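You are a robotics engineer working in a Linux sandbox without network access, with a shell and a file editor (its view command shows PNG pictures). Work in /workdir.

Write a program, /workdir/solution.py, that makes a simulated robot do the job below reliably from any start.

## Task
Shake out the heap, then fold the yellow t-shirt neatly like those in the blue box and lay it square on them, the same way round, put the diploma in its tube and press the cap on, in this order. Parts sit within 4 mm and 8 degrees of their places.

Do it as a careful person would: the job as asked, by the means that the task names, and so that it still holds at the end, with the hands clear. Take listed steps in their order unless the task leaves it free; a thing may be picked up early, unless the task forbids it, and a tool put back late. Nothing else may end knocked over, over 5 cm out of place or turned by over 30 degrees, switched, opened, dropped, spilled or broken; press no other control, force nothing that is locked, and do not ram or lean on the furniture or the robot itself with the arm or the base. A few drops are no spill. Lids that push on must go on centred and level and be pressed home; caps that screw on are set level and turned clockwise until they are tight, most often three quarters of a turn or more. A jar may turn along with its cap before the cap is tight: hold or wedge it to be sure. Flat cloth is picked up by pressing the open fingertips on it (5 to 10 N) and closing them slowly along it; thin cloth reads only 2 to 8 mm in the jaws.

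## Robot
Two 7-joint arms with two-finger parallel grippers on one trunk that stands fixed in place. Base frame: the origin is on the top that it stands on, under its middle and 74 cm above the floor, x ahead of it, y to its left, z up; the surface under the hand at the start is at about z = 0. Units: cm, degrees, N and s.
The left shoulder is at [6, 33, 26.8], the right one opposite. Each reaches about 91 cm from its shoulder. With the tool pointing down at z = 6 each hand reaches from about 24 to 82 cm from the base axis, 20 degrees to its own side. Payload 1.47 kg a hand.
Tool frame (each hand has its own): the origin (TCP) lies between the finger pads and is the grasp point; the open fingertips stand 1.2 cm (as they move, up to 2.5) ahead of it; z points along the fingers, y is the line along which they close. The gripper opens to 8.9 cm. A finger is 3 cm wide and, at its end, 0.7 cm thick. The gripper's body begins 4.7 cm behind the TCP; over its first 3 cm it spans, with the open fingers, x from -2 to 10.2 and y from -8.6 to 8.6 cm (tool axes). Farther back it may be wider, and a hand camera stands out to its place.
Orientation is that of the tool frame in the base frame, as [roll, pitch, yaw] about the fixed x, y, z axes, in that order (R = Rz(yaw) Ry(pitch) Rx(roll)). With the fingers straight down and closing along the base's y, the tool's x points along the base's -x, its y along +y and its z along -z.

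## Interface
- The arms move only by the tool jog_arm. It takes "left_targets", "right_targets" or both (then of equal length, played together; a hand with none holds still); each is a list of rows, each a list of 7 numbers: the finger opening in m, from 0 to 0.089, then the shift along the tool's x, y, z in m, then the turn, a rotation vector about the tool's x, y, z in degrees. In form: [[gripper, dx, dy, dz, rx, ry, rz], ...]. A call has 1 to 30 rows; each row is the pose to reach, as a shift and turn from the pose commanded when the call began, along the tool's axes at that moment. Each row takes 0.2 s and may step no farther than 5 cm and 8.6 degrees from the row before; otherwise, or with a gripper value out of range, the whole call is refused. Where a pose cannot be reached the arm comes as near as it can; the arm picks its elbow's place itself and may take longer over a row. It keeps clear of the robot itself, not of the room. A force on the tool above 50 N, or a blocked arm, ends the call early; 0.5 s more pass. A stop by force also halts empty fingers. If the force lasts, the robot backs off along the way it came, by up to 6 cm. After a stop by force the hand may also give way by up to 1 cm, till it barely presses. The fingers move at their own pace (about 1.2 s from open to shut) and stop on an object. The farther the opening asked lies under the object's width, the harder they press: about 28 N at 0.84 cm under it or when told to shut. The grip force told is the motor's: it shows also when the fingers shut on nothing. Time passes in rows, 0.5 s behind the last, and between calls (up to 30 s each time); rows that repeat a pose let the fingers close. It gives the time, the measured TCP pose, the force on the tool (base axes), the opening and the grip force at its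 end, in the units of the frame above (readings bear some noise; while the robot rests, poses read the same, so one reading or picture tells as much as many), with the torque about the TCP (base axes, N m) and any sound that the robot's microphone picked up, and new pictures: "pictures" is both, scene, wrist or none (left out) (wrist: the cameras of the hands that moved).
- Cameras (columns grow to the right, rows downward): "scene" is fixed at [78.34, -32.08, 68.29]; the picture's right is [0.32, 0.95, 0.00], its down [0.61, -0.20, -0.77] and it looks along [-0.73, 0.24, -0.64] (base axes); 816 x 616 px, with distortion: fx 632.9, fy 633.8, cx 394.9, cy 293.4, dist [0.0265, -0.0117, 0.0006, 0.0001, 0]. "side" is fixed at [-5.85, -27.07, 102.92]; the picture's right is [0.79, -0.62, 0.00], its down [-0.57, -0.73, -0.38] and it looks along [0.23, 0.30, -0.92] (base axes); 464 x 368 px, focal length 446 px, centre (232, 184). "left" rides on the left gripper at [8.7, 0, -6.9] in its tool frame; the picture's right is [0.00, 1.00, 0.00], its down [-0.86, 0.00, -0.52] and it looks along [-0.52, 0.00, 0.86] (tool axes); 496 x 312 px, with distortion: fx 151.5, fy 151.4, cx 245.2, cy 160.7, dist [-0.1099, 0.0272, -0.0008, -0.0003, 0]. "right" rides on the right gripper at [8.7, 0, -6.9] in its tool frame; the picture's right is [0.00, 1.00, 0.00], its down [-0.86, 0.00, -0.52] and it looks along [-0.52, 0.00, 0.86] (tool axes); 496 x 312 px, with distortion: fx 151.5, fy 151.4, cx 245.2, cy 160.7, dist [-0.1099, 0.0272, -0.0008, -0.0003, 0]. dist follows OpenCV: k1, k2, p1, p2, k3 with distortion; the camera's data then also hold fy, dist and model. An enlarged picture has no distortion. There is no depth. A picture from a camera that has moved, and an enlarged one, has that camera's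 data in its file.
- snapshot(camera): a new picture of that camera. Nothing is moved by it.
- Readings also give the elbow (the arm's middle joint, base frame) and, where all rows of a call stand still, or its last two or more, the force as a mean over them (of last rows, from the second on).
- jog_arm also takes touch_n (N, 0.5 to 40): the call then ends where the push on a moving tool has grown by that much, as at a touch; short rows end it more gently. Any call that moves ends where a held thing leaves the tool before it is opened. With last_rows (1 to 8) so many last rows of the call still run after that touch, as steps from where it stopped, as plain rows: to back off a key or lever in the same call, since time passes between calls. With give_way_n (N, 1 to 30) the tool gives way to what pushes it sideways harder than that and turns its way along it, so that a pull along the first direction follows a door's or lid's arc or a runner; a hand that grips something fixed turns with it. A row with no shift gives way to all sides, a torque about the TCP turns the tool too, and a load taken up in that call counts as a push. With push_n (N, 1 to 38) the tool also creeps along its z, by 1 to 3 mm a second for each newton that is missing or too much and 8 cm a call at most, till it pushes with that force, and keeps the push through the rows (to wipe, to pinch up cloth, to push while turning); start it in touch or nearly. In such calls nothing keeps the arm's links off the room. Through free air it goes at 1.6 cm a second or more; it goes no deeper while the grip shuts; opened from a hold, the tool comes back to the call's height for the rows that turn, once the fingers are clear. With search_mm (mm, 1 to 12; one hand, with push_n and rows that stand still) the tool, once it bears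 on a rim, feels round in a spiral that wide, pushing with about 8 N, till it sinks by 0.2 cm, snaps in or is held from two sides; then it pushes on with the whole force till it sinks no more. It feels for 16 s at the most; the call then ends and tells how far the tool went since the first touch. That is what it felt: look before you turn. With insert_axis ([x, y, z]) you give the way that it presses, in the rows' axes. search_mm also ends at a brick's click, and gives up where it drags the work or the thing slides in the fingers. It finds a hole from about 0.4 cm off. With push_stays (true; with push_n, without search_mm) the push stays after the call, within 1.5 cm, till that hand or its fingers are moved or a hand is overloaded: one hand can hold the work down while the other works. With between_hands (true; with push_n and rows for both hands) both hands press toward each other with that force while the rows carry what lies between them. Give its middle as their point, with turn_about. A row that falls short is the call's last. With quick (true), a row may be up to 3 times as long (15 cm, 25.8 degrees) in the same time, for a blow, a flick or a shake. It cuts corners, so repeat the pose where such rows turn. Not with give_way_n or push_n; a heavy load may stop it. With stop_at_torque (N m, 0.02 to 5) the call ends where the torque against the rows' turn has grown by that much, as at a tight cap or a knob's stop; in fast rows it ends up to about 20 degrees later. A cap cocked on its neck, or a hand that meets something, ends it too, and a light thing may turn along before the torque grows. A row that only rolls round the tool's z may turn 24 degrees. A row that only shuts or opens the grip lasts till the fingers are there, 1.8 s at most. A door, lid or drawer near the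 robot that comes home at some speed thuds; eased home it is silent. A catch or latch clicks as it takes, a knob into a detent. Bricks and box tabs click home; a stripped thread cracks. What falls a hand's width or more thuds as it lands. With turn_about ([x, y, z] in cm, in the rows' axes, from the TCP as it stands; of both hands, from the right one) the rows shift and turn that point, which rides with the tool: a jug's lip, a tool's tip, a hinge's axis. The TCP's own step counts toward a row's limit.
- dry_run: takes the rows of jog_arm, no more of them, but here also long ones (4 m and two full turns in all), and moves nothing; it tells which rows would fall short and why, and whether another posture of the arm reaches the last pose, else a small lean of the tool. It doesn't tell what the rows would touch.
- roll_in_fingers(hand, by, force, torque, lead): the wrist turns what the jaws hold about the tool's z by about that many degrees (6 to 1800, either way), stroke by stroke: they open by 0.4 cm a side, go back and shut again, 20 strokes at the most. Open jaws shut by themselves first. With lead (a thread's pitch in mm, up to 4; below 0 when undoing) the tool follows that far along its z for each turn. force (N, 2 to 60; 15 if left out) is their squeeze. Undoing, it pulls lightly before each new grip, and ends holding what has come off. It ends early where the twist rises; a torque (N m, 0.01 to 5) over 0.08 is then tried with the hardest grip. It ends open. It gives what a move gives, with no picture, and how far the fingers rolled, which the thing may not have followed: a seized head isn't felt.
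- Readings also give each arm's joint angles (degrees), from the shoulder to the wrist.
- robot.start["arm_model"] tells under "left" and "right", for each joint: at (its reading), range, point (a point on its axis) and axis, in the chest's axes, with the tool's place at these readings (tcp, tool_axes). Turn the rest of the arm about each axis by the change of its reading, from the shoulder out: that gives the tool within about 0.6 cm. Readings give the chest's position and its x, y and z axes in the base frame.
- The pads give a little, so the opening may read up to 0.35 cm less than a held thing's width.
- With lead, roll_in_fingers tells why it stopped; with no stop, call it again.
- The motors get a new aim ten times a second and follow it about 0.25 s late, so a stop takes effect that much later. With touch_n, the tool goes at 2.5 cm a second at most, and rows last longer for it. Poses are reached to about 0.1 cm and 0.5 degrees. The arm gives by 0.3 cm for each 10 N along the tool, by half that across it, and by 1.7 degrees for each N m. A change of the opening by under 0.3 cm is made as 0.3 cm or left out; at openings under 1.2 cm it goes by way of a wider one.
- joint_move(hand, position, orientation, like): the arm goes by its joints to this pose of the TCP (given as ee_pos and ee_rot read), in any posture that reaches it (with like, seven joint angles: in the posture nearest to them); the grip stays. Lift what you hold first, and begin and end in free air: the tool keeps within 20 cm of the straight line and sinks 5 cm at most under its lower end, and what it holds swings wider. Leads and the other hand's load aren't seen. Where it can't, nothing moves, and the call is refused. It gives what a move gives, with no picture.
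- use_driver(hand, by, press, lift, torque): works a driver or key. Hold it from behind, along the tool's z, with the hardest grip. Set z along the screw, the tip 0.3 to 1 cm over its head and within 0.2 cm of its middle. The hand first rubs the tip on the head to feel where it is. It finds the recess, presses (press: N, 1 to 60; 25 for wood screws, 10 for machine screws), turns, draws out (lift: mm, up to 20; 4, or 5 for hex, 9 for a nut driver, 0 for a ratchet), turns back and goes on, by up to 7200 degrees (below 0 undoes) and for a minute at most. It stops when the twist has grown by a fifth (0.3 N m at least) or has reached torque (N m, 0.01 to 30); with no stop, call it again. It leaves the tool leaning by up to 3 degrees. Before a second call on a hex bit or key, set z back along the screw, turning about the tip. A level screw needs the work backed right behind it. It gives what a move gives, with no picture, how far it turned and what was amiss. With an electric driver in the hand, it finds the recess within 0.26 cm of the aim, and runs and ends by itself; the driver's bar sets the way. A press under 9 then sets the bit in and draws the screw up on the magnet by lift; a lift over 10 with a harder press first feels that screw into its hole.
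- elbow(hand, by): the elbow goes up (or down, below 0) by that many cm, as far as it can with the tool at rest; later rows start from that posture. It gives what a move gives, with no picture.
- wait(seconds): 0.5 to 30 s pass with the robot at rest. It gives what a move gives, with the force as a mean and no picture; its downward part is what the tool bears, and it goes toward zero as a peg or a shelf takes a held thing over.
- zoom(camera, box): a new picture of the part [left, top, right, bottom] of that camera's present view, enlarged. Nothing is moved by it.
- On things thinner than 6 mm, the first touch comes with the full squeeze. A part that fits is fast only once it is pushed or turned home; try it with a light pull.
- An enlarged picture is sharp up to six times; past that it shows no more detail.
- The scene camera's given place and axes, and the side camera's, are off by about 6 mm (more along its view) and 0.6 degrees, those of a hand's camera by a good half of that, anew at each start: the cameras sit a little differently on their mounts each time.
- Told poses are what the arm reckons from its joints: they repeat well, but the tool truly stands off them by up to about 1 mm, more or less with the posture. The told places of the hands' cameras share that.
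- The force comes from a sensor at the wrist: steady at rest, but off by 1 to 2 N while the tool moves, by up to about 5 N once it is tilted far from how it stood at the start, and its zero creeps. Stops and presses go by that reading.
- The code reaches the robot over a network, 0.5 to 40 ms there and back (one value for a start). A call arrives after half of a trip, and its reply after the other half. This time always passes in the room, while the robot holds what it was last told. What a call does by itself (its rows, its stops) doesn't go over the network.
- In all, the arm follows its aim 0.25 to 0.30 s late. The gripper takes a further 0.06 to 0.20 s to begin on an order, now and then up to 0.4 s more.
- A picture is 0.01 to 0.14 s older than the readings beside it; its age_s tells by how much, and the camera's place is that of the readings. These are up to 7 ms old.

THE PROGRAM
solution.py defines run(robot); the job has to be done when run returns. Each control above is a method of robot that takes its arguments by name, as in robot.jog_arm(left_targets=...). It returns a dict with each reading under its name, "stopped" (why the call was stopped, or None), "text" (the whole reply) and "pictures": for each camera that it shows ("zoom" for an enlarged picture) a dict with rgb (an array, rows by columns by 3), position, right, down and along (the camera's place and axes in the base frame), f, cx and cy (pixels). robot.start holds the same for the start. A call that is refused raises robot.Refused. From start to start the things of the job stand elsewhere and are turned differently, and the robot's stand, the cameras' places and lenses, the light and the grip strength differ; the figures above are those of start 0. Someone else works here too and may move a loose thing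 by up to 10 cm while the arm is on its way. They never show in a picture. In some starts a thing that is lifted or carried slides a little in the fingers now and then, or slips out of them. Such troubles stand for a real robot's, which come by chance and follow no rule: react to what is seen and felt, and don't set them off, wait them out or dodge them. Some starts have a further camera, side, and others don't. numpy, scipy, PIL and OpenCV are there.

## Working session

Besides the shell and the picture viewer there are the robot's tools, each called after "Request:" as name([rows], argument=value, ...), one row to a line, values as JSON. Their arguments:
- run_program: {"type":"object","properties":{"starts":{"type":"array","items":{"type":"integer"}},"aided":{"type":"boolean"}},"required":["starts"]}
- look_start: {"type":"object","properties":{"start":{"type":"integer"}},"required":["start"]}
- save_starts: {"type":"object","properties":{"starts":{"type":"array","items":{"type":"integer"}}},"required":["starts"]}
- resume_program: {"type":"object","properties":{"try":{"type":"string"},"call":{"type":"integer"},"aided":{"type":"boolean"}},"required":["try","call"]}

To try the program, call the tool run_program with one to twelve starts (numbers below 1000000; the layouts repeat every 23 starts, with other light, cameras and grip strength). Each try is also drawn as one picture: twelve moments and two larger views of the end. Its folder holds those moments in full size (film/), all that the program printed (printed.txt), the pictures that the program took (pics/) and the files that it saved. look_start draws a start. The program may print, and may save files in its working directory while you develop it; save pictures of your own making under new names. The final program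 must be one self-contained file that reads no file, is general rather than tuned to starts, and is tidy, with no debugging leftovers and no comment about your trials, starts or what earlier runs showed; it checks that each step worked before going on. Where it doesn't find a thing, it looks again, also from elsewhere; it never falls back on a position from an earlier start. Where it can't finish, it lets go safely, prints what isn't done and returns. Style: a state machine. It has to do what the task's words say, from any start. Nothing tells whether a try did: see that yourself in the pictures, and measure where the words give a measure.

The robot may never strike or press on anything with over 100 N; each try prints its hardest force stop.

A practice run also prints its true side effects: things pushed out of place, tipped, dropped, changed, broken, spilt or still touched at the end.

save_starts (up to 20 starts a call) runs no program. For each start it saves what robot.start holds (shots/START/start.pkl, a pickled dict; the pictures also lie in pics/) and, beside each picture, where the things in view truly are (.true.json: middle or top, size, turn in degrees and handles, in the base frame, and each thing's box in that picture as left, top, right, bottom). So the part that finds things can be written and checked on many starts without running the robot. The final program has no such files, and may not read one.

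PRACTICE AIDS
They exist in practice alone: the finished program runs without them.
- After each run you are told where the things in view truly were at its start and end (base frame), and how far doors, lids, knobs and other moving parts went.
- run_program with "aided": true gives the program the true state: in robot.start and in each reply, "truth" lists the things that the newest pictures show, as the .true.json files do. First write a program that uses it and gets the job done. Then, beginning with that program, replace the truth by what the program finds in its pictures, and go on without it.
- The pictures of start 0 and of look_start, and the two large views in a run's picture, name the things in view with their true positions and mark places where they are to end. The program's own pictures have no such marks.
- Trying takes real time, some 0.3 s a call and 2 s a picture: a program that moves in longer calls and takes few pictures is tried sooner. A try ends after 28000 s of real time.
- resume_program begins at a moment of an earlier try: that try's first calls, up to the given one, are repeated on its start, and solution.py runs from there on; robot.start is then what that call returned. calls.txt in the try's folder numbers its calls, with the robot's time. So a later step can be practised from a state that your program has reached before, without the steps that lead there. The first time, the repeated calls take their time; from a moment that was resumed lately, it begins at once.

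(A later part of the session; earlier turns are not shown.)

```bash
cd /workdir && ls && wc -l src/*.py && cat src/a_motion.py
```

```text
carve.py
dv.py
fake.py
fake2.py
ft.sh
last.py
log.txt
mk.sh
mont.py
o.py
pics
runs
shots
show.py
solution.py
src
start0
t.py
t2.py
v
  195 src/a_motion.py
  243 src/b_hands.py
  137 src/c_see.py
  107 src/c_shirt.py
  317 src/d_job.py
   25 src/dev.py
   35 src/dev2.py
   18 src/e1.py
   24 src/e2.py
   46 src/e3.py
   15 src/e4.py
   37 src/e5.py
   16 src/e6.py
   37 src/e7.py
   23 src/e8.py
    6 src/ids.py
   29 src/kin0.py
   61 src/lib0.py
   17 src/lib1.py
   14 src/x2.py
   57 src/x_rig.py
 1459 total
import itertools
from dataclasses import dataclass, replace

import cv2
import numpy as np
from scipy import ndimage
from scipy.optimize import least_squares, minimize
from scipy.spatial.transform import Rotation

HANDS = ("left", "right")
OPEN = 8.9
FINGERTIP = 2.4
UP = np.array([0.0, 0.0, 1.0])
CAMERA_IN_TOOL = np.array([8.7, 0.0, -6.9])
CAMERA_TILT = 31.0


class Trouble(Exception):
    """A step did not go as planned."""


# ---------------------------------------------------------------- geometry

def heading(degrees):
    a = np.radians(degrees)
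    return np.array([np.cos(a), np.sin(a), 0.0])


def azimuth(v):
    return float(np.degrees(np.arctan2(v[1], v[0])))


def wrap(degrees):
    return (degrees + 180.0) % 360.0 - 180.0


def at(p, z):
    return np.array([p[0], p[1], z], float)


def norm(v):
    return float(np.linalg.norm(v))


def turn(axis, degrees):
    return Rotation.from_rotvec(np.radians(degrees) * np.asarray(axis, float)).as_matrix()


def lean(toward, degrees):
    """The rotation that tips an upright hand's body toward a compass direction."""
    return turn(heading(toward + 90.0), degrees)


def upright(camera_side):
    """Fingers straight down, with the hand's camera toward a compass direction."""
    return turn(UP, camera_side) @ np.diag([1.0, -1.0, -1.0])


def frames(poses):
    """TCP places and tool axes of poses (fingertip x, y, z, camera side, lean x, lean y, opening)."""
    tilt = Rotation.from_rotvec(np.c_[-poses[:, 5], poses[:, 4], np.zeros(len(poses))], degrees=True)
    R = (tilt * Rotation.from_rotvec(np.outer(poses[:, 3], UP), degrees=True)).as_matrix() * [1, -1, -1]
    return poses[:, :3] - FINGERTIP * R[:, :, 2], R


def other(hand):
    return HANDS[hand == "left"]


# ---------------------------------------------------------------- arm model

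# Balls that cover the right arm standing straight up: joint, place from the shoulder, radius.
ARM_BALLS = np.array([
    (0, 0, 0, 0, 5.5), (0, 0, 0, -8, 5), (0, 0, 0, -15, 5), (0, 0, 0, -22, 5.3),
    (1, 0, 8, 0, 5.5), (1, 0, 8, 7, 5), (1, 0, 5, 13, 5), (1, 0, 0, 16, 5),
    (2, 0, -1, 22, 5), (2, 5.2, -7, 29.3, 5.2), (3, 5.2, 0.5, 29.3, 5.4),
    (3, 0, 0, 35, 5), (3, -2.5, 0, 41, 4.6), (3, -2.5, 0, 46, 4.6), (4, -2.5, -1, 51, 4.6),
    (4, -2.5, -6, 57, 4), (4, -2.5, -6, 63.5, 4.2), (5, -2.5, 0, 63.5, 4.2),
    (5, -10.1, 0, 63, 4.8), (5, -10.1, 0, 68, 4.2), (5, -10.1, 0, 73, 4.2)])
# Balls that cover the hand, in tool axes: place, radius, and how each follows the opening.
HAND_BALLS = np.array([
    (0, 2.3, -6.3, 3.6, 0), (0, -2.3, -6.3, 3.6, 0), (0, 1.9, -11, 4.1, 0), (0, -1.9, -11, 4.1, 0),
    (0, 0, -16.5, 5.3, 0), (9.2, 0, -7.8, 2.4, 0), (5.5, 0, -10, 1.8, 0), (-3.6, 0, -10, 2.9, 0),
    (0, 3.8, -4.7, 2.0, 0.33), (0, -3.8, -4.7, 2.0, -0.33), (0, 0.8, -1.5, 1.7, 0.5), (0, -0.8, -1.5, 1.7, -0.5)])
RADII = np.r_[ARM_BALLS[:, 4], HAND_BALLS[:, 3]]
ROOT, WRIST = slice(0, 8), slice(15, None)
# The robot's own camera post.
POST = np.array([(0, 0, 3, 4.8), (3.5, 0, 10.5, 3.2), (-2, 0, 10.5, 3.5), (-7, 0, 11, 4), (-12, 0, 78, 9)]
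                + [(2.5 - 0.26 * z, 0, z, 2.6) for z in range(15, 70, 4)], float)
# The arms keep out of these boxes (low corner, high corner) beyond the table's left edge.
KEEP_OUT = np.array([[(-99, 43, -99), (23, 99, 32)], [(-99, 45, -99), (-7.5, 99, 60)],
                     [(-99, 50, -99), (23, 99, 42)]], float)


def jacobian(tcp, points, axes):
    return np.concatenate([np.cross(axes, tcp[:, None] - points) / 30, axes], 2)


class Arm:
    """Kinematics of one arm; every method works on a batch of postures (radians)."""

    def __init__(self, start, hand):
        model = start["arm_model"][hand]
        origin, axes = np.array(start["chest position"]), np.array(start["chest axes"])
        self.limits = np.radians(model["range"])
        self.points = np.array(model["point"]) @ axes + origin
        self.axes = np.array(model["axis"]) @ axes
        self.axes /= np.linalg.norm(self.axes, axis=1, keepdims=True)
        self.tcp = np.array(model["tcp"]) @ axes + origin
        self.tool = (np.array(model["tool_axes"]) @ axes).T
        self.tcp, self.tool, self.points, self.axes = (v[0] for v in self.forward(-np.radians([model["at"]]))[:4])
        self.base = self.points[0]
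        self.mirror = np.sign(self.axes[0, 2])

    def forward(self, q):
        """Tool place and axes, joint points and axes, and each link's turn and shift."""
        K = np.cross(np.eye(3), self.axes[:, None])
        steps = np.eye(3) + np.sin(q)[..., None, None] * K + (1 - np.cos(q))[..., None, None] * (K @ K)
        R, t = np.eye(3)[None], np.zeros((len(q), 3))
        points, turns, shifts = [], [], []
        for i in range(7):
            points.append(R @ self.points[i] + t)
            R = R @ steps[:, i]
            t = points[-1] - R @ self.points[i]
            turns.append(R)
            shifts.append(t)
        turns = np.stack(turns, 1)
        axes = np.einsum("njab,jb->nja", turns, self.axes)
        return R @ self.tcp + t, R @ self.tool, np.stack(points, 1), axes, turns, np.stack(shifts, 1)

    def follow(self, q, p, R, rounds=2):
        """The postures that jogging from q to the poses ends in, and by how much they miss (cm)."""
        for i in range(rounds + 1):
            tcp, tool, points, axes = self.forward(q)[:4]
            error = np.c_[(p - tcp) / 30, Rotation.from_matrix(R @ tool.transpose(0, 2, 1)).as_rotvec()]
            if i == rounds:
                return q, 30 * np.linalg.norm(error, axis=1)
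            J = jacobian(tcp, points, axes)
            dq = (J @ np.linalg.solve(J.transpose(0, 2, 1) @ J + 3e-4 * np.eye(6), error[..., None]))[..., 0]
            dq *= 0.4 / np.maximum(0.4, np.abs(dq).max(1, keepdims=True))
            q = np.clip(q + dq, self.limits[:, 0] + 0.05, self.limits[:, 1] - 0.05)

    def plain(self, p, R):
        """Postures with the elbow up for the poses, and by how much they miss (cm)."""
        wrist = p - 25 * R[:, :, 2] - self.base
        bearing = np.arctan2(wrist[:, 1], wrist[:, 0])
        side = R[:, :, 0] + R[:, :, 2] * R[:, 2:, 0] / (1.001 - R[:, 2:, 2])
        q = np.tile(np.radians([0.0, 0, 0, 110, 0, 70, 0]), (len(p), 1))
        q[:, 0] = self.mirror * bearing
        q[:, 6] = self.mirror * np.radians(wrap(np.degrees(bearing - np.arctan2(side[:, 1], side[:, 0]))))
        return self.follow(q, p, R, rounds=9)

    def elbow_up(self, q):
        """One posture after its elbow has gone up with the tool at rest, and how far it rose."""
        q = q[None]
        p, R, before = self.forward(q)[:3]
        for _ in range(10):
            tcp, _, points, axes = self.forward(q)[:4]
            free = np.linalg.svd(jacobian(tcp, points, axes)[0])[0][:, -1]
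            slope = np.cross(axes[0, :3], points[0, 3] - points[0, :3])[:, 2] @ free[:3]
            if abs(slope) < 2.5:
                break
            q = self.follow(q + 0.17 * np.sign(slope) * free, p, R)[0]
        return q[0], points[0, 3, 2] - before[0, 3, 2]

    def spare(self, q):
        """How many degrees the postures stay from the joints' limits and from a stretched elbow."""
        margins = np.degrees(np.abs(q[..., None] - self.limits)).min(2)
        margins[:, 3] = np.degrees(q[:, 3]) - 35
        return margins.min(1)

    def balls(self, q, opening):
        tcp, tool, _, _, turns, shifts = self.forward(q)
        joint = ARM_BALLS[:, 0].astype(int)
        rest = self.base + ARM_BALLS[:, 1:4] * [1, self.mirror, 1]
        hand = HAND_BALLS[:, :3] + np.outer(HAND_BALLS[:, 4], [0, opening, 0])
        return np.concatenate([np.einsum("njab,jb->nja", turns[:, joint], rest) + shifts[:, joint],
                               np.einsum("nab,jb->nja", tool, hand) + tcp[:, None]], 1)


def gaps(a, ra, b, rb):
    """The least gap between two sets of balls, for each member of the batch."""
    square = (a * a).sum(-1)[..., None] + (b * b).sum(-1)[..., None, :] - 2 * a @ np.swapaxes(b, -1, -2)
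    return (np.sqrt(np.maximum(square, 0)) - ra[:, None] - rb).min((-1, -2))


def clearance(balls, things):
    """How far an arm stays from the post, the given things, the keep-out boxes, the table and itself."""
    moving, radii = balls[..., 4:, :], RADII[4:]
    fixed = np.r_[POST, things]
    outside = np.maximum(KEEP_OUT[:, 0] - moving[..., None, :], moving[..., None, :] - KEEP_OUT[:, 1])
    return np.min([gaps(moving, radii, fixed[:, :3], fixed[:, 3]),
                   (np.linalg.norm(np.maximum(outside, 0), axis=-1).min(-1) - radii).min(-1),
                   (moving[..., :-2, 2] - radii[:-2]).min(-1) + 1.5,
                   gaps(balls[..., WRIST, :], RADII[WRIST], balls[..., ROOT, :], RADII[ROOT])], axis=0)
```

```bash
cd /workdir && cat src/b_hands.py
```

```text
# ---------------------------------------------------------------- moving the hands

@dataclass
class Goal:
    """Where the lowest point of the fingertips is to go, and how freely the hand may stand there."""
    tip: np.ndarray
    opening: float = None
    sides: tuple = ()       # compass directions that the hand's camera side may take
    spin: float = 0.0       # without sides: the turn since the goal before
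    play: float = 0.0       # how far the hand may be turned off that
    tilt: tuple = (0, 0)    # the wished lean of the hand's body
    give: float = 36.0      # how far the lean may differ from that
    level: float = 0.0      # how much it matters that both fingertips are equally high


@dataclass
class Waypoint:
    pose: np.ndarray
    elbow_first: bool = False


@dataclass
class Branch:
    """One hand's way so far in a search."""
    q: np.ndarray
    way: list
    side: float
    cost: float = 0.0
    room: float = 99.0
    balls: np.ndarray = None


DEBUG_PLAN = __import__('os').environ.get('DP')  # DEV
# The gap between the right arm's foot and the camera post, by which that hand gets behind the robot.
GATE = np.array([4.0, -14.0, 33.0])
LEANS = np.array([(0, 0)] + [r * heading(a)[:2] for r in (0.45, 1.0) for a in range(0, 360, 45)])


def crowding(room):
    return 2 * np.maximum(0, 3 - room) ** 2 + 60 * np.maximum(0, 1 - room)


class Hands:
    """Plans and plays the motions of both hands and keeps the newest readings."""

    def __init__(self, robot):
        self.robot = robot
        self.last = robot.start
        self.arms = {hand: Arm(robot.start, hand) for hand in HANDS}
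        self.opening = {hand: min(OPEN, self.width(hand)) for hand in HANDS}
        self.side = dict.fromkeys(HANDS, 0.0)
        self.things = np.zeros((0, 4))

    def width(self, hand):
        return self.last[hand + "_width"]

    def force(self, hand):
        return np.array(self.last[hand + "_force"], float)

    def joints(self, hand):
        return np.radians(self.last[hand + "_joint angles"])

    def frame(self, hand):
        return (np.array(self.last[hand + "_ee_pos"], float),
                Rotation.from_euler("xyz", self.last[hand + "_ee_rot"], degrees=True).as_matrix())

    def pose(self, hand):
        p, R = self.frame(hand)
        toward, angle = azimuth(-R[:, 2]), np.degrees(np.arctan2(norm(R[:2, 2]), -R[2, 2]))
        side = self.side[hand] + wrap(azimuth(lean(toward, -angle) @ R[:, 0]) - self.side[hand])
        return np.r_[p + FINGERTIP * R[:, 2], side, angle * heading(toward)[:2], self.opening[hand]]

    def tip(self, hand):
        return self.pose(hand)[:3]

    def choices(self, hand, branch, goal):
        """The poses that meet a goal, with the camera side that each stands for and its cost."""
        arm, before = self.arms[hand], branch.way[-1].pose
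        twist = -arm.mirror * np.degrees(branch.q[6]) - wrap(azimuth(goal.tip - arm.base) - azimuth(before[:3] - arm.base))
        sides = [before[3] + wrap(twist + side - before[3]) - twist for side in goal.sides] or [branch.side + goal.spin]
        opening = before[6] if goal.opening is None else goal.opening
        found = []
        for side, off in itertools.product(sides, (0, -0.5, 0.5, -1, 1) if goal.play else (0,)):
            yaw = side + off * goal.play
            for share in (LEANS if goal.give else LEANS[:1]) @ turn(UP, yaw)[:2, :2].T:
                found.append((*goal.tip, yaw, *(goal.tilt[:2] + goal.give * share), opening,
                              side, 3 * off ** 2 + 4 * share @ share))
        poses, sides, cost = np.split(np.array(found), [7, 8], axis=1)
        slope = np.abs(frames(poses)[1][:, 2])
        poses[:, 2] += 1.5 * slope[:, 0] + (opening / 2 + 0.6) * slope[:, 1]
        change = (((poses - before)[:, 3:6] / [130, 45, 45]) ** 2).sum(1)
        return poses, sides[:, 0], cost[:, 0] + change + goal.level * (10 * slope[:, 1]) ** 2

    def extend(self, hand, branches, goal, steps):
        """For each branch, its best few continuations to the goal, with the elbow as it is or raised first."""
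        arm = self.arms[hand]
        if goal is None:
            return [[replace(b, way=b.way + b.way[-1:], balls=arm.balls(b.q[None], b.way[-1].pose[6]))] for b in branches]
        batches = []
        for i, branch in enumerate(branches):
            poses, sides, cost = self.choices(hand, branch, goal)
            raised, sag = arm.elbow_up(branch.q)
            for lift, q, extra in [(False, branch.q, 0.8 * sag), (True, raised, 2.0)][:1 + (sag > 1.5)]:
                batches.append((poses, sides, cost + extra,
                                *(np.repeat([v], len(poses), 0) for v in (i, lift, q, branch.way[-1].pose))))
        poses, sides, cost, parent, lift, q, first = map(np.concatenate, zip(*batches))
        balls, room = [], np.full(len(poses), 99.0)
        for share in np.arange(1, steps + 1) / steps:
            q, miss = arm.follow(q, *frames(first + share * (poses - first)))
            balls.append(arm.balls(q, poses[0, 6]))
            room = np.min([room, clearance(balls[-1], self.things), 3.3 - 2 * miss, arm.spare(q) / 6], axis=0)
        cost = cost + crowding(room)
        grown = []
        for i, b in enumerate(branches):
            best = [k for side in np.unique(sides[parent == i])
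                    for k in sorted(np.flatnonzero((parent == i) & (sides == side)), key=cost.__getitem__)[:14]]
            grown.append([Branch(q[k], b.way + [Waypoint(poses[k], lift[k])], sides[k], b.cost + cost[k],
                                 min(b.room, room[k]), np.array([step[k] for step in balls])) for k in best])
        return grown

    def search(self, legs, least):
        """The roomiest waypoints through the legs ({hand: Goal}) and their room; gives up below the least room."""
        beam = [(0.0, 99.0, *(Branch(self.joints(h), [Waypoint(self.pose(h))], self.pose(h)[3]) for h in HANDS))]
        for leg in legs:
            far = max(max(norm(leg[h].tip - b.way[-1].pose[:3]), abs(leg[h].spin) / 5, 30 * bool(leg[h].sides))
                      for h, b in zip(HANDS, beam[0][2:]) if h in leg)
            steps, grown = int(np.clip(far / 4 + 1, 3, 12)), []
            for i, hand in enumerate(HANDS):
                distinct = {id(state[2 + i]): state[2 + i] for state in beam}
                grown.append(dict(zip(distinct, self.extend(hand, list(distinct.values()), leg.get(hand), steps))))
            kinds = {}
            for shared, room, left, right in beam:
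                lefts, rights = grown[0][id(left)], grown[1][id(right)]
                a, b = (np.array([branch.balls for branch in group], np.float32) for group in (lefts, rights))
                apart = gaps(a[:, None], RADII, b[None], RADII).min(-1)
                for (i, j), cost in np.ndenumerate(shared + crowding(apart)):
                    state = cost, min(room, apart[i, j], lefts[i].room, rights[j].room), lefts[i], rights[j]
                    if state[1] > least:
                        kinds.setdefault((round(lefts[i].side), round(rights[j].side)), []).append(state)
            beam = [state for states in kinds.values()
                    for state in sorted(states, key=self.total)[:max(1, 6 // len(kinds))]]
            beam = sorted(beam, key=self.total)[:8]
            if not beam:
                if DEBUG_PLAN: print('      dead', {h: np.round(g.tip, 1).tolist() for h, g in leg.items()})  # DEV
                return None, least
            if DEBUG_PLAN: print('      leg', *[(np.round(b.way[-1].pose).astype(int).tolist(), np.degrees(b.q).round().astype(int).tolist(), round(float(b.room),1)) for h, b in zip(HANDS, beam[0][2:]) if h in leg], round(beam[0][1],1))  # DEV
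        return [{h: b.way[i + 1] for h, b in zip(HANDS, beam[0][2:]) if h in leg} for i, leg in enumerate(legs)], beam[0][1]

    def plan(self, routes):
        """Waypoints for the first of the routes (lists of legs) that has ample room, or else the roomiest."""
        best, room = None, 0.0
        for tried, legs in enumerate(routes):
            way, found = self.search(legs, room + 0.3)
            if way:
                best, room = way, found
            if room > max(0.8, 2.0 - 0.25 * tried):
                break
        self.info = f"<{tried} {room:.1f}>"  # DEV
        if best is None:
            print("   refused", [{h[0]: np.round(g.tip).tolist() for h, g in leg.items()} for leg in legs])  # DEV
            raise Trouble("no clear way for the arms")
        return best

    def routes_to(self, leg, count=10):
        """Routes through free air to a leg: up and straight there at first, then by ever wider detours."""
        tips = {h: self.tip(h) for h in HANDS}
        rise = {h: Goal(at(tip, 13), tilt=15 * heading(azimuth(tip - self.arms[h].base)), play=20)
                for h, tip in tips.items() if tip[2] < 12}
        start = [rise] if rise else []
        if "right" in leg and (tips["right"][0] < -6) != (leg["right"].tip[0] < -6):
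            start.append({"right": Goal(GATE, sides=(100,), play=30)})
            tips["right"] = GATE
        yield [*start, leg]
        dice = np.random.default_rng(0)
        for width in np.linspace(6, 18, count - 1):
            via = {}
            for h, goal in leg.items():
                away = heading(azimuth(tips[h] - tips[other(h)]) + dice.uniform(-80, 80))
                place = tips[h] + dice.uniform(0, 1) * (goal.tip - tips[h]) + dice.uniform(0.3, 1) * width * away
                via[h] = Goal(at(place, max(place[2], 21)), sides=goal.sides if dice.random() < 0.5 else (), play=60)
            yield [*start, via, leg]

    @staticmethod
    def total(state):
        return state[0] + state[2].cost + state[3].cost

    def move(self, *legs, pace=4.5, **options):
        """Goes through planned waypoints, no faster than pace (cm a row); tells whether a touch ended it."""
        now = {hand: self.pose(hand) for hand in HANDS if any(hand in leg for leg in legs)}
        tracks = {hand: [] for hand in now}
        for leg in legs:
            for hand in (hand for hand in leg if leg[hand].elbow_first):
                if self.play(tracks, **options):
                    return True
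                tracks = {hand: [] for hand in now}
                self.last = self.robot.elbow(hand=hand, by=30)
                self.note([hand])  # DEV
            steps = {hand: (leg[hand].pose if hand in leg else pose) - pose for hand, pose in now.items()}
            rows = int(max(max((norm(d[:3]) + 0.045 * norm(d[4:6])) / pace, (abs(d[3]) + norm(d[4:6])) / 8.3)
                           for d in steps.values())) + 1
            for hand, step in steps.items():
                tracks[hand] += [now[hand] + step * np.r_[[row / rows] * 6, 1] for row in range(1, rows + 1)]
                now[hand] = tracks[hand][-1]
        return self.play(tracks, **options)

    def go(self, *legs, **options):
        return self.move(*self.plan([legs]), **options)

    def play(self, tracks, **options):
        """Jogs through one pose a row; tells whether an asked-for touch ended it."""
        length = len(next(iter(tracks.values())))
        most = 20 if length and any(np.ptp(np.array(track)[:, 3]) > 140 for track in tracks.values()) else 30
        for first in range(0, length, most):
            targets = {}
            for hand, track in tracks.items():
                poses = np.array(track[first:first + most])
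                (p, R), (places, turns) = self.frame(hand), frames(poses)
                targets[hand + "_targets"] = np.c_[np.clip(poses[:, 6] / 100, 0, 0.089), (places - p) @ R / 100,
                                                   Rotation.from_matrix(R.T @ turns).as_rotvec(degrees=True)].tolist()
                self.side[hand], self.opening[hand] = poses[-1, [3, 6]]
            self.last = self.robot.jog_arm(**targets, **{"pictures": "none", **options})
            self.note({h: t[first:first + most][-1] for h, t in tracks.items()})  # DEV
            if self.last["stopped"]:
                if "as was asked" in self.last["stopped"] or "search_mm" in options:
                    return True
                raise Trouble(self.last["stopped"])
        return False

    def grip(self, hands, opening, before=0, after=0, **options):
        """Sets the fingers with the hands at rest."""
        self.play({h: [self.pose(h)] * before + [np.r_[self.pose(h)[:6], opening]] * (1 + after) for h in hands}, **options)

    def repose(self, hand, pose):
        """Goes by the joints to a pose, ending with the elbow up."""
        p, R = frames(pose[None])
        self.last = self.robot.joint_move(
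            hand=hand, position=p[0].tolist(), orientation=Rotation.from_matrix(R[0]).as_euler("xyz", degrees=True).tolist(),
            like=np.degrees(self.arms[hand].plain(p, R)[0][0]).tolist())
        self.note([hand])  # DEV
        if self.last["stopped"]:
            raise Trouble(self.last["stopped"])
```

```bash
cd /workdir && cat src/c_see.py src/c_shirt.py
```

```text
# ---------------------------------------------------------------- pictures

def project(picture, points):
    """The pixels at which a picture shows points of the base frame."""
    x, y, z = ((points - picture["position"]) @ picture[axis] for axis in ("right", "down", "along"))
    x, y = x / np.maximum(z, 0.1), y / np.maximum(z, 0.1)
    k1, k2, p1, p2, k3 = np.zeros(5) if picture.get("dist") is None else picture["dist"]
    r = x * x + y * y
    gain = 1 + r * (k1 + r * (k2 + r * k3))
    x, y = x * gain + 2 * p1 * x * y + p2 * (r + 2 * x * x), y * gain + p1 * (r + 2 * y * y) + 2 * p2 * x * y
    return np.stack([x * picture["f"] + picture["cx"], y * picture.get("fy", picture["f"]) + picture["cy"]], -1)


def table_colour(picture):
    """The colour of the table top, which fills most of a picture from above."""
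    rgb = cv2.blur(picture["rgb"], (5, 5))[::4, ::4].reshape(-1, 3).astype(float)
    grey = rgb[rgb.min(1) > 0.65 * rgb.max(1)]
    return np.median(grey[grey.sum(1) > np.percentile(grey.sum(1), 35)], axis=0)


class Chart:
    """A picture redrawn as a map of a level plane, with the table's colour as white."""

    def __init__(self, picture, white, middle, reach, scale=5):
        self.camera, self.scale, self.z = np.array(picture["position"], float), scale, middle[2]
        self.origin = np.array(middle[:2]) - reach
        self.grid = self.place(np.moveaxis(np.indices((int(2 * reach * scale) + 1,) * 2), 0, -1))
        pixels = project(picture, self.grid).astype(np.float32)
        self.rgb = cv2.remap(cv2.GaussianBlur((picture["rgb"] / white).astype(np.float32), (0, 0), 0.8),
                             pixels, None, cv2.INTER_LINEAR, borderMode=cv2.BORDER_REPLICATE)
        self.seen = ((pixels >= 0) & (pixels < picture["rgb"].shape[1::-1])).all(-1)
        r, g, b = np.moveaxis(self.rgb + 0.01, -1, 0)
        warm = self.seen & (g > 0.66 * r) & (r > 0.14)
        self.yellow = warm & (g < r) & (b / g < 0.9 * g / r - 0.14)
        self.brown = warm & (g < 0.85 * r) & (b < 0.76 * g) & ~self.yellow
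        self.red = self.seen & (g < 0.62 * r) & (b > 0.6 * g) & (b < 0.75 * r) & (r > 0.25)
        self.blue = self.seen & (r < 0.7 * b) & (g < 0.9 * b) & (b > 0.1)
        self.green = self.seen & (g > 1.08 * r) & (g > 1.18 * b) & (g > 0.2)

    def place(self, index):
        xy = np.asarray(index) / self.scale + self.origin
        return np.concatenate([xy, np.full(xy.shape[:-1] + (1,), self.z)], -1)

    def index(self, points):
        return (np.asarray(points)[..., :2] - self.origin) * self.scale

    def sample(self, field, points):
        index = np.moveaxis(self.index(np.atleast_2d(points)), -1, 0)
        return ndimage.map_coordinates(field.astype(np.float32, copy=False), index, order=1, mode="nearest")

    def raised(self, points, z):
        """Where what is drawn at the points truly is, if it lies at height z."""
        return self.camera + (points - self.camera) * (self.camera[2] - z) / (self.camera[2] - points[..., 2:])

    def area(self, mask):
        return mask.sum() / self.scale ** 2

    def morph(self, mask, operation, size):
        kernel = cv2.getStructuringElement(cv2.MORPH_ELLIPSE, (int(size * self.scale) | 1,) * 2)
        return cv2.morphologyEx(mask.astype(np.uint8), operation, kernel) > 0

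    def blobs(self, mask, least):
        """The connected parts of a mask that cover at least so many square cm, largest first."""
        labels, _ = ndimage.label(mask)
        sizes = np.bincount(labels.ravel())[1:] / self.scale ** 2
        return [labels == i + 1 for i in np.argsort(-sizes) if sizes[i] >= least]

    def outside(self, mask):
        """For each cell, how far it lies outside the mask (below zero inside)."""
        inner, outer = (cv2.distanceTransform(m.astype(np.uint8), cv2.DIST_L2, 5) for m in (mask, ~mask))
        return (outer - inner + mask - 0.5) / self.scale

    def outline(self, mask):
        contours, _ = cv2.findContours(mask.astype(np.uint8), cv2.RETR_EXTERNAL, cv2.CHAIN_APPROX_NONE)
        return self.place(max(contours, key=len)[:, 0, ::-1])

    def cloth(self):
        """The yellow garments in view, largest first."""
        mask = ndimage.binary_fill_holes(self.morph(self.morph(self.yellow, cv2.MORPH_OPEN, 0.6), cv2.MORPH_CLOSE, 1.0))
        return self.blobs(self.morph(mask, cv2.MORPH_OPEN, 1.0), 60)

    def rims(self, radius):
        """Centres of round edges of about a radius, clearest first; the side away from the camera counts most."""
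        logs = cv2.GaussianBlur(np.log(self.rgb + 0.25), (0, 0), 0.04 * self.scale)
        gx, gy = (np.gradient(logs, axis=axis) for axis in (0, 1))
        strength = np.sqrt((gx * gx + gy * gy).sum(-1))
        weight = self.seen / (strength + 1e-6) / (strength + 0.08)
        cos, sin = weight * (gx * gx - gy * gy).sum(-1), weight * 2 * (gx * gy).sum(-1)
        span = int(1.3 * radius * self.scale)
        x, y = np.mgrid[-span:span + 1, -span:span + 1] / self.scale
        bearing = np.arctan2(y, x)
        far = 0.3 + (np.cos(bearing - np.radians(azimuth(self.grid.mean((0, 1)) - self.camera))) > -0.1)
        scores = []
        for size in radius * np.array([0.96, 1, 1.04]):
            ring = far * np.exp(-((np.hypot(x, y) - size) * self.scale) ** 2)
            ring = ring / ring.sum() * np.exp(2j * bearing)
            scores.append(cv2.filter2D(cos, -1, ring.real) + cv2.filter2D(sin, -1, ring.imag))
        score = np.max(scores, axis=0)
        peaks = np.argwhere((score > 0.28) & (score == ndimage.maximum_filter(score, span)))
        return self.place(peaks[np.argsort(-score[tuple(peaks.T)])])

    def near(self, point, radius):
        return np.hypot(*np.moveaxis(self.grid[..., :2] - point[:2], -1, 0)) < radius


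# ---------------------------------------------------------------- the round things

@dataclass(frozen=True)
class Round:
    name: str
    top: float
    rim: float
    width: float


TUBE = Round("tube", 16.3, 1.87, 4.2)
DIPLOMA = Round("diploma", 15.4, 1.27, 2.7)
CAP = Round("cap", 2.5, 2.15, 4.4)


def find_round(chart, thing):
    """The centre of the thing's top in a chart of that height, or None."""
    for centre in chart.rims(thing.rim)[:12]:
        inside = chart.near(centre, 0.7 * thing.rim)
        colour = np.median(chart.rgb[inside], axis=0)
        if thing is TUBE:
            fits = colour[0] < 0.45 and 1.5 < chart.area(chart.blue & chart.near(centre, 7)) < 40
        elif thing is DIPLOMA:
            rim = np.percentile(chart.rgb[chart.near(centre, 1.1 * thing.rim) & ~inside], 75, axis=0)
            fits = rim.min() > max(0.45, 0.62 * rim.max()) and 0.6 * colour.max() < colour.min() < 0.75 * rim.min()
        else:
            fits = chart.yellow[inside].mean() > 0.8 and chart.area(chart.yellow & chart.near(centre, 4)) < 27
        if fits:
            return centre
    return None


# ---------------------------------------------------------------- the shirt

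# Half the outline of the shirt lying flat, from the middle of the hem to the nape: (across, up) in cm.
HALF_OUTLINE = np.array([(0, 0), (15.3, 0), (15.6, 23.5), (20, 27.5), (14.2, 36.3), (4.8, 39.6), (3, 38.3), (0, 37.9)])
HEM, ARMPIT, CUFF, SHOULDER, COLLAR = HALF_OUTLINE[1:6]


@dataclass
class Frame:
    """A place on the table with a direction: up points from a shirt's hem to its collar."""
    origin: np.ndarray
    angle: float

    @property
    def up(self):
        return heading(self.angle)

    @property
    def across(self):
        return heading(self.angle - 90)

    def __call__(self, across, up, z=0.0):
        return at(self.origin, z) + np.multiply.outer(across, self.across) + np.multiply.outer(up, self.up)

    def local(self, points):
        return (points - self.origin) @ self.across, (points - self.origin) @ self.up


def outline_samples():
    """Points all round the flat shirt's outline, with the outward direction at each."""
    points, normals = [], []
    for a, b in itertools.pairwise(HALF_OUTLINE):
        count = int(norm(b - a) / 1.6) + 1
        points += [a + (b - a) * (i + 0.5) / count for i in range(count)]
        normals += [np.array([b[1] - a[1], a[0] - b[0]]) / norm(b - a)] * count
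    return tuple(np.r_[v, np.array(v) * [-1, 1]] for v in (points, normals))


OUTLINE, OUTWARD = outline_samples()
SLEEVES = np.abs(OUTLINE[:, 0]) > ARMPIT[0]
WHOLE = np.where(SLEEVES, 0.25, 1.0)
TOP_END = WHOLE * (OUTLINE[:, 1] > CUFF[1])
HEM_END = WHOLE * (OUTLINE[:, 1] < 9)


def fit_shirt(chart, mask, weights, angles=range(0, 360, 6)):
    """Lays the weighted part of the flat outline on a silhouette: its frame and mean misfit (cm)."""
    field = chart.outside(mask).astype(np.float32)
    used = weights > 0
    depth = np.repeat([0.0, -2.5], used.sum())
    probes = (np.tile(OUTLINE[used], (2, 1)) + depth[:, None] * np.tile(OUTWARD[used], (2, 1))) @ [1, 1j]
    weight = np.r_[weights[used], weights[used]] / weights.sum()

    def errors(origin, angle):
        spots = np.asarray(origin)[..., None] + probes * np.exp(1j * np.radians(angle - 90))
        found = chart.sample(field, np.stack([spots.real, spots.imag], -1))
        return np.where(depth < 0, np.maximum(0, found + 0.7), found)

    edge = chart.outline(mask)[::chart.scale, :2] @ [1, 1j]
    tries = []
    for angle, anchor in itertools.product(angles, OUTLINE[weights == 1][[0, -1]] @ [1, 1j]):
        origins = edge - anchor * np.exp(1j * np.radians(angle - 90))
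        misfit = np.minimum(np.abs(errors(origins, angle)), 3) @ weight
        tries.append((misfit.min(), origins[misfit.argmin()], angle))
    fits = []
    for _, origin, angle in sorted(tries, key=lambda t: t[0])[:4]:
        x = least_squares(lambda x: errors(x[0] + 1j * x[1], x[2]) * np.sqrt(weight / weight.max()),
                          [origin.real, origin.imag, angle + 720], loss="cauchy", f_scale=0.7,
                          x_scale=[1, 1, 3], diff_step=1e-3, max_nfev=20).x
        fits.append((Frame(at(x, 0), wrap(x[2])), float(np.minimum(np.abs(errors(x[0] + 1j * x[1], x[2])), 3) @ weight)))
    return min(fits, key=lambda fit: fit[1])


def edge_grip(chart, mask, near, depth):
    """The spot so deep inside the silhouette from its edge point nearest to a place, and the way in."""
    edge = chart.outline(mask)
    point = edge[np.linalg.norm(edge - near, axis=1).argmin()]
    inward = azimuth(chart.grid[mask & chart.near(point, 3.5)].mean(0) - point)
    return at(point + depth * heading(inward), 0), inward


def far_ends(chart, mask):
    """Pairs of pointed ends of a crumpled silhouette, the farthest apart first."""
    edge = chart.outline(mask)
    blunt = chart.sample(cv2.GaussianBlur(mask.astype(np.float32), (0, 0), 1.8 * chart.scale), edge)
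    ends = np.flatnonzero(blunt == ndimage.minimum_filter1d(blunt, 4 * chart.scale, mode="wrap"))
    pairs = sorted(itertools.combinations(ends, 2), key=lambda p: 20 * blunt[list(p)].sum() - norm(edge[p[0]] - edge[p[1]]))
    return [(edge[a], edge[b]) for a, b in pairs]


def fit_box(chart, mask, angle=None):
    """A folded garment's middle and long direction (the one nearest to angle), width and length."""
    edge = chart.outline(mask)
    step = (np.roll(edge, 4 * chart.scale, axis=0) - edge)[:, :2] @ [1, 1j]
    square = np.degrees(np.angle((step ** 4).sum())) / 4
    for _ in range(3):
        off = (np.degrees(np.angle(step)) - square + 45) % 90 - 45
        square += np.average(off, weights=np.exp(-(off / 12) ** 2))
    if angle is None:
        angle = max(square, square + 90, key=lambda a: np.ptp(edge @ heading(a)))
    frame = Frame(np.zeros(3), angle + (square - angle + 45) % 90 - 45)
    across, up = frame.local(chart.grid[mask])
    sides = np.percentile(across, [5, 95])
    ends = np.percentile(up, [0.3, 99.7])
    return Frame(frame(sides.mean(), ends.mean()), frame.angle), np.ptp(sides) / 0.9, np.ptp(ends) + 0.4
```

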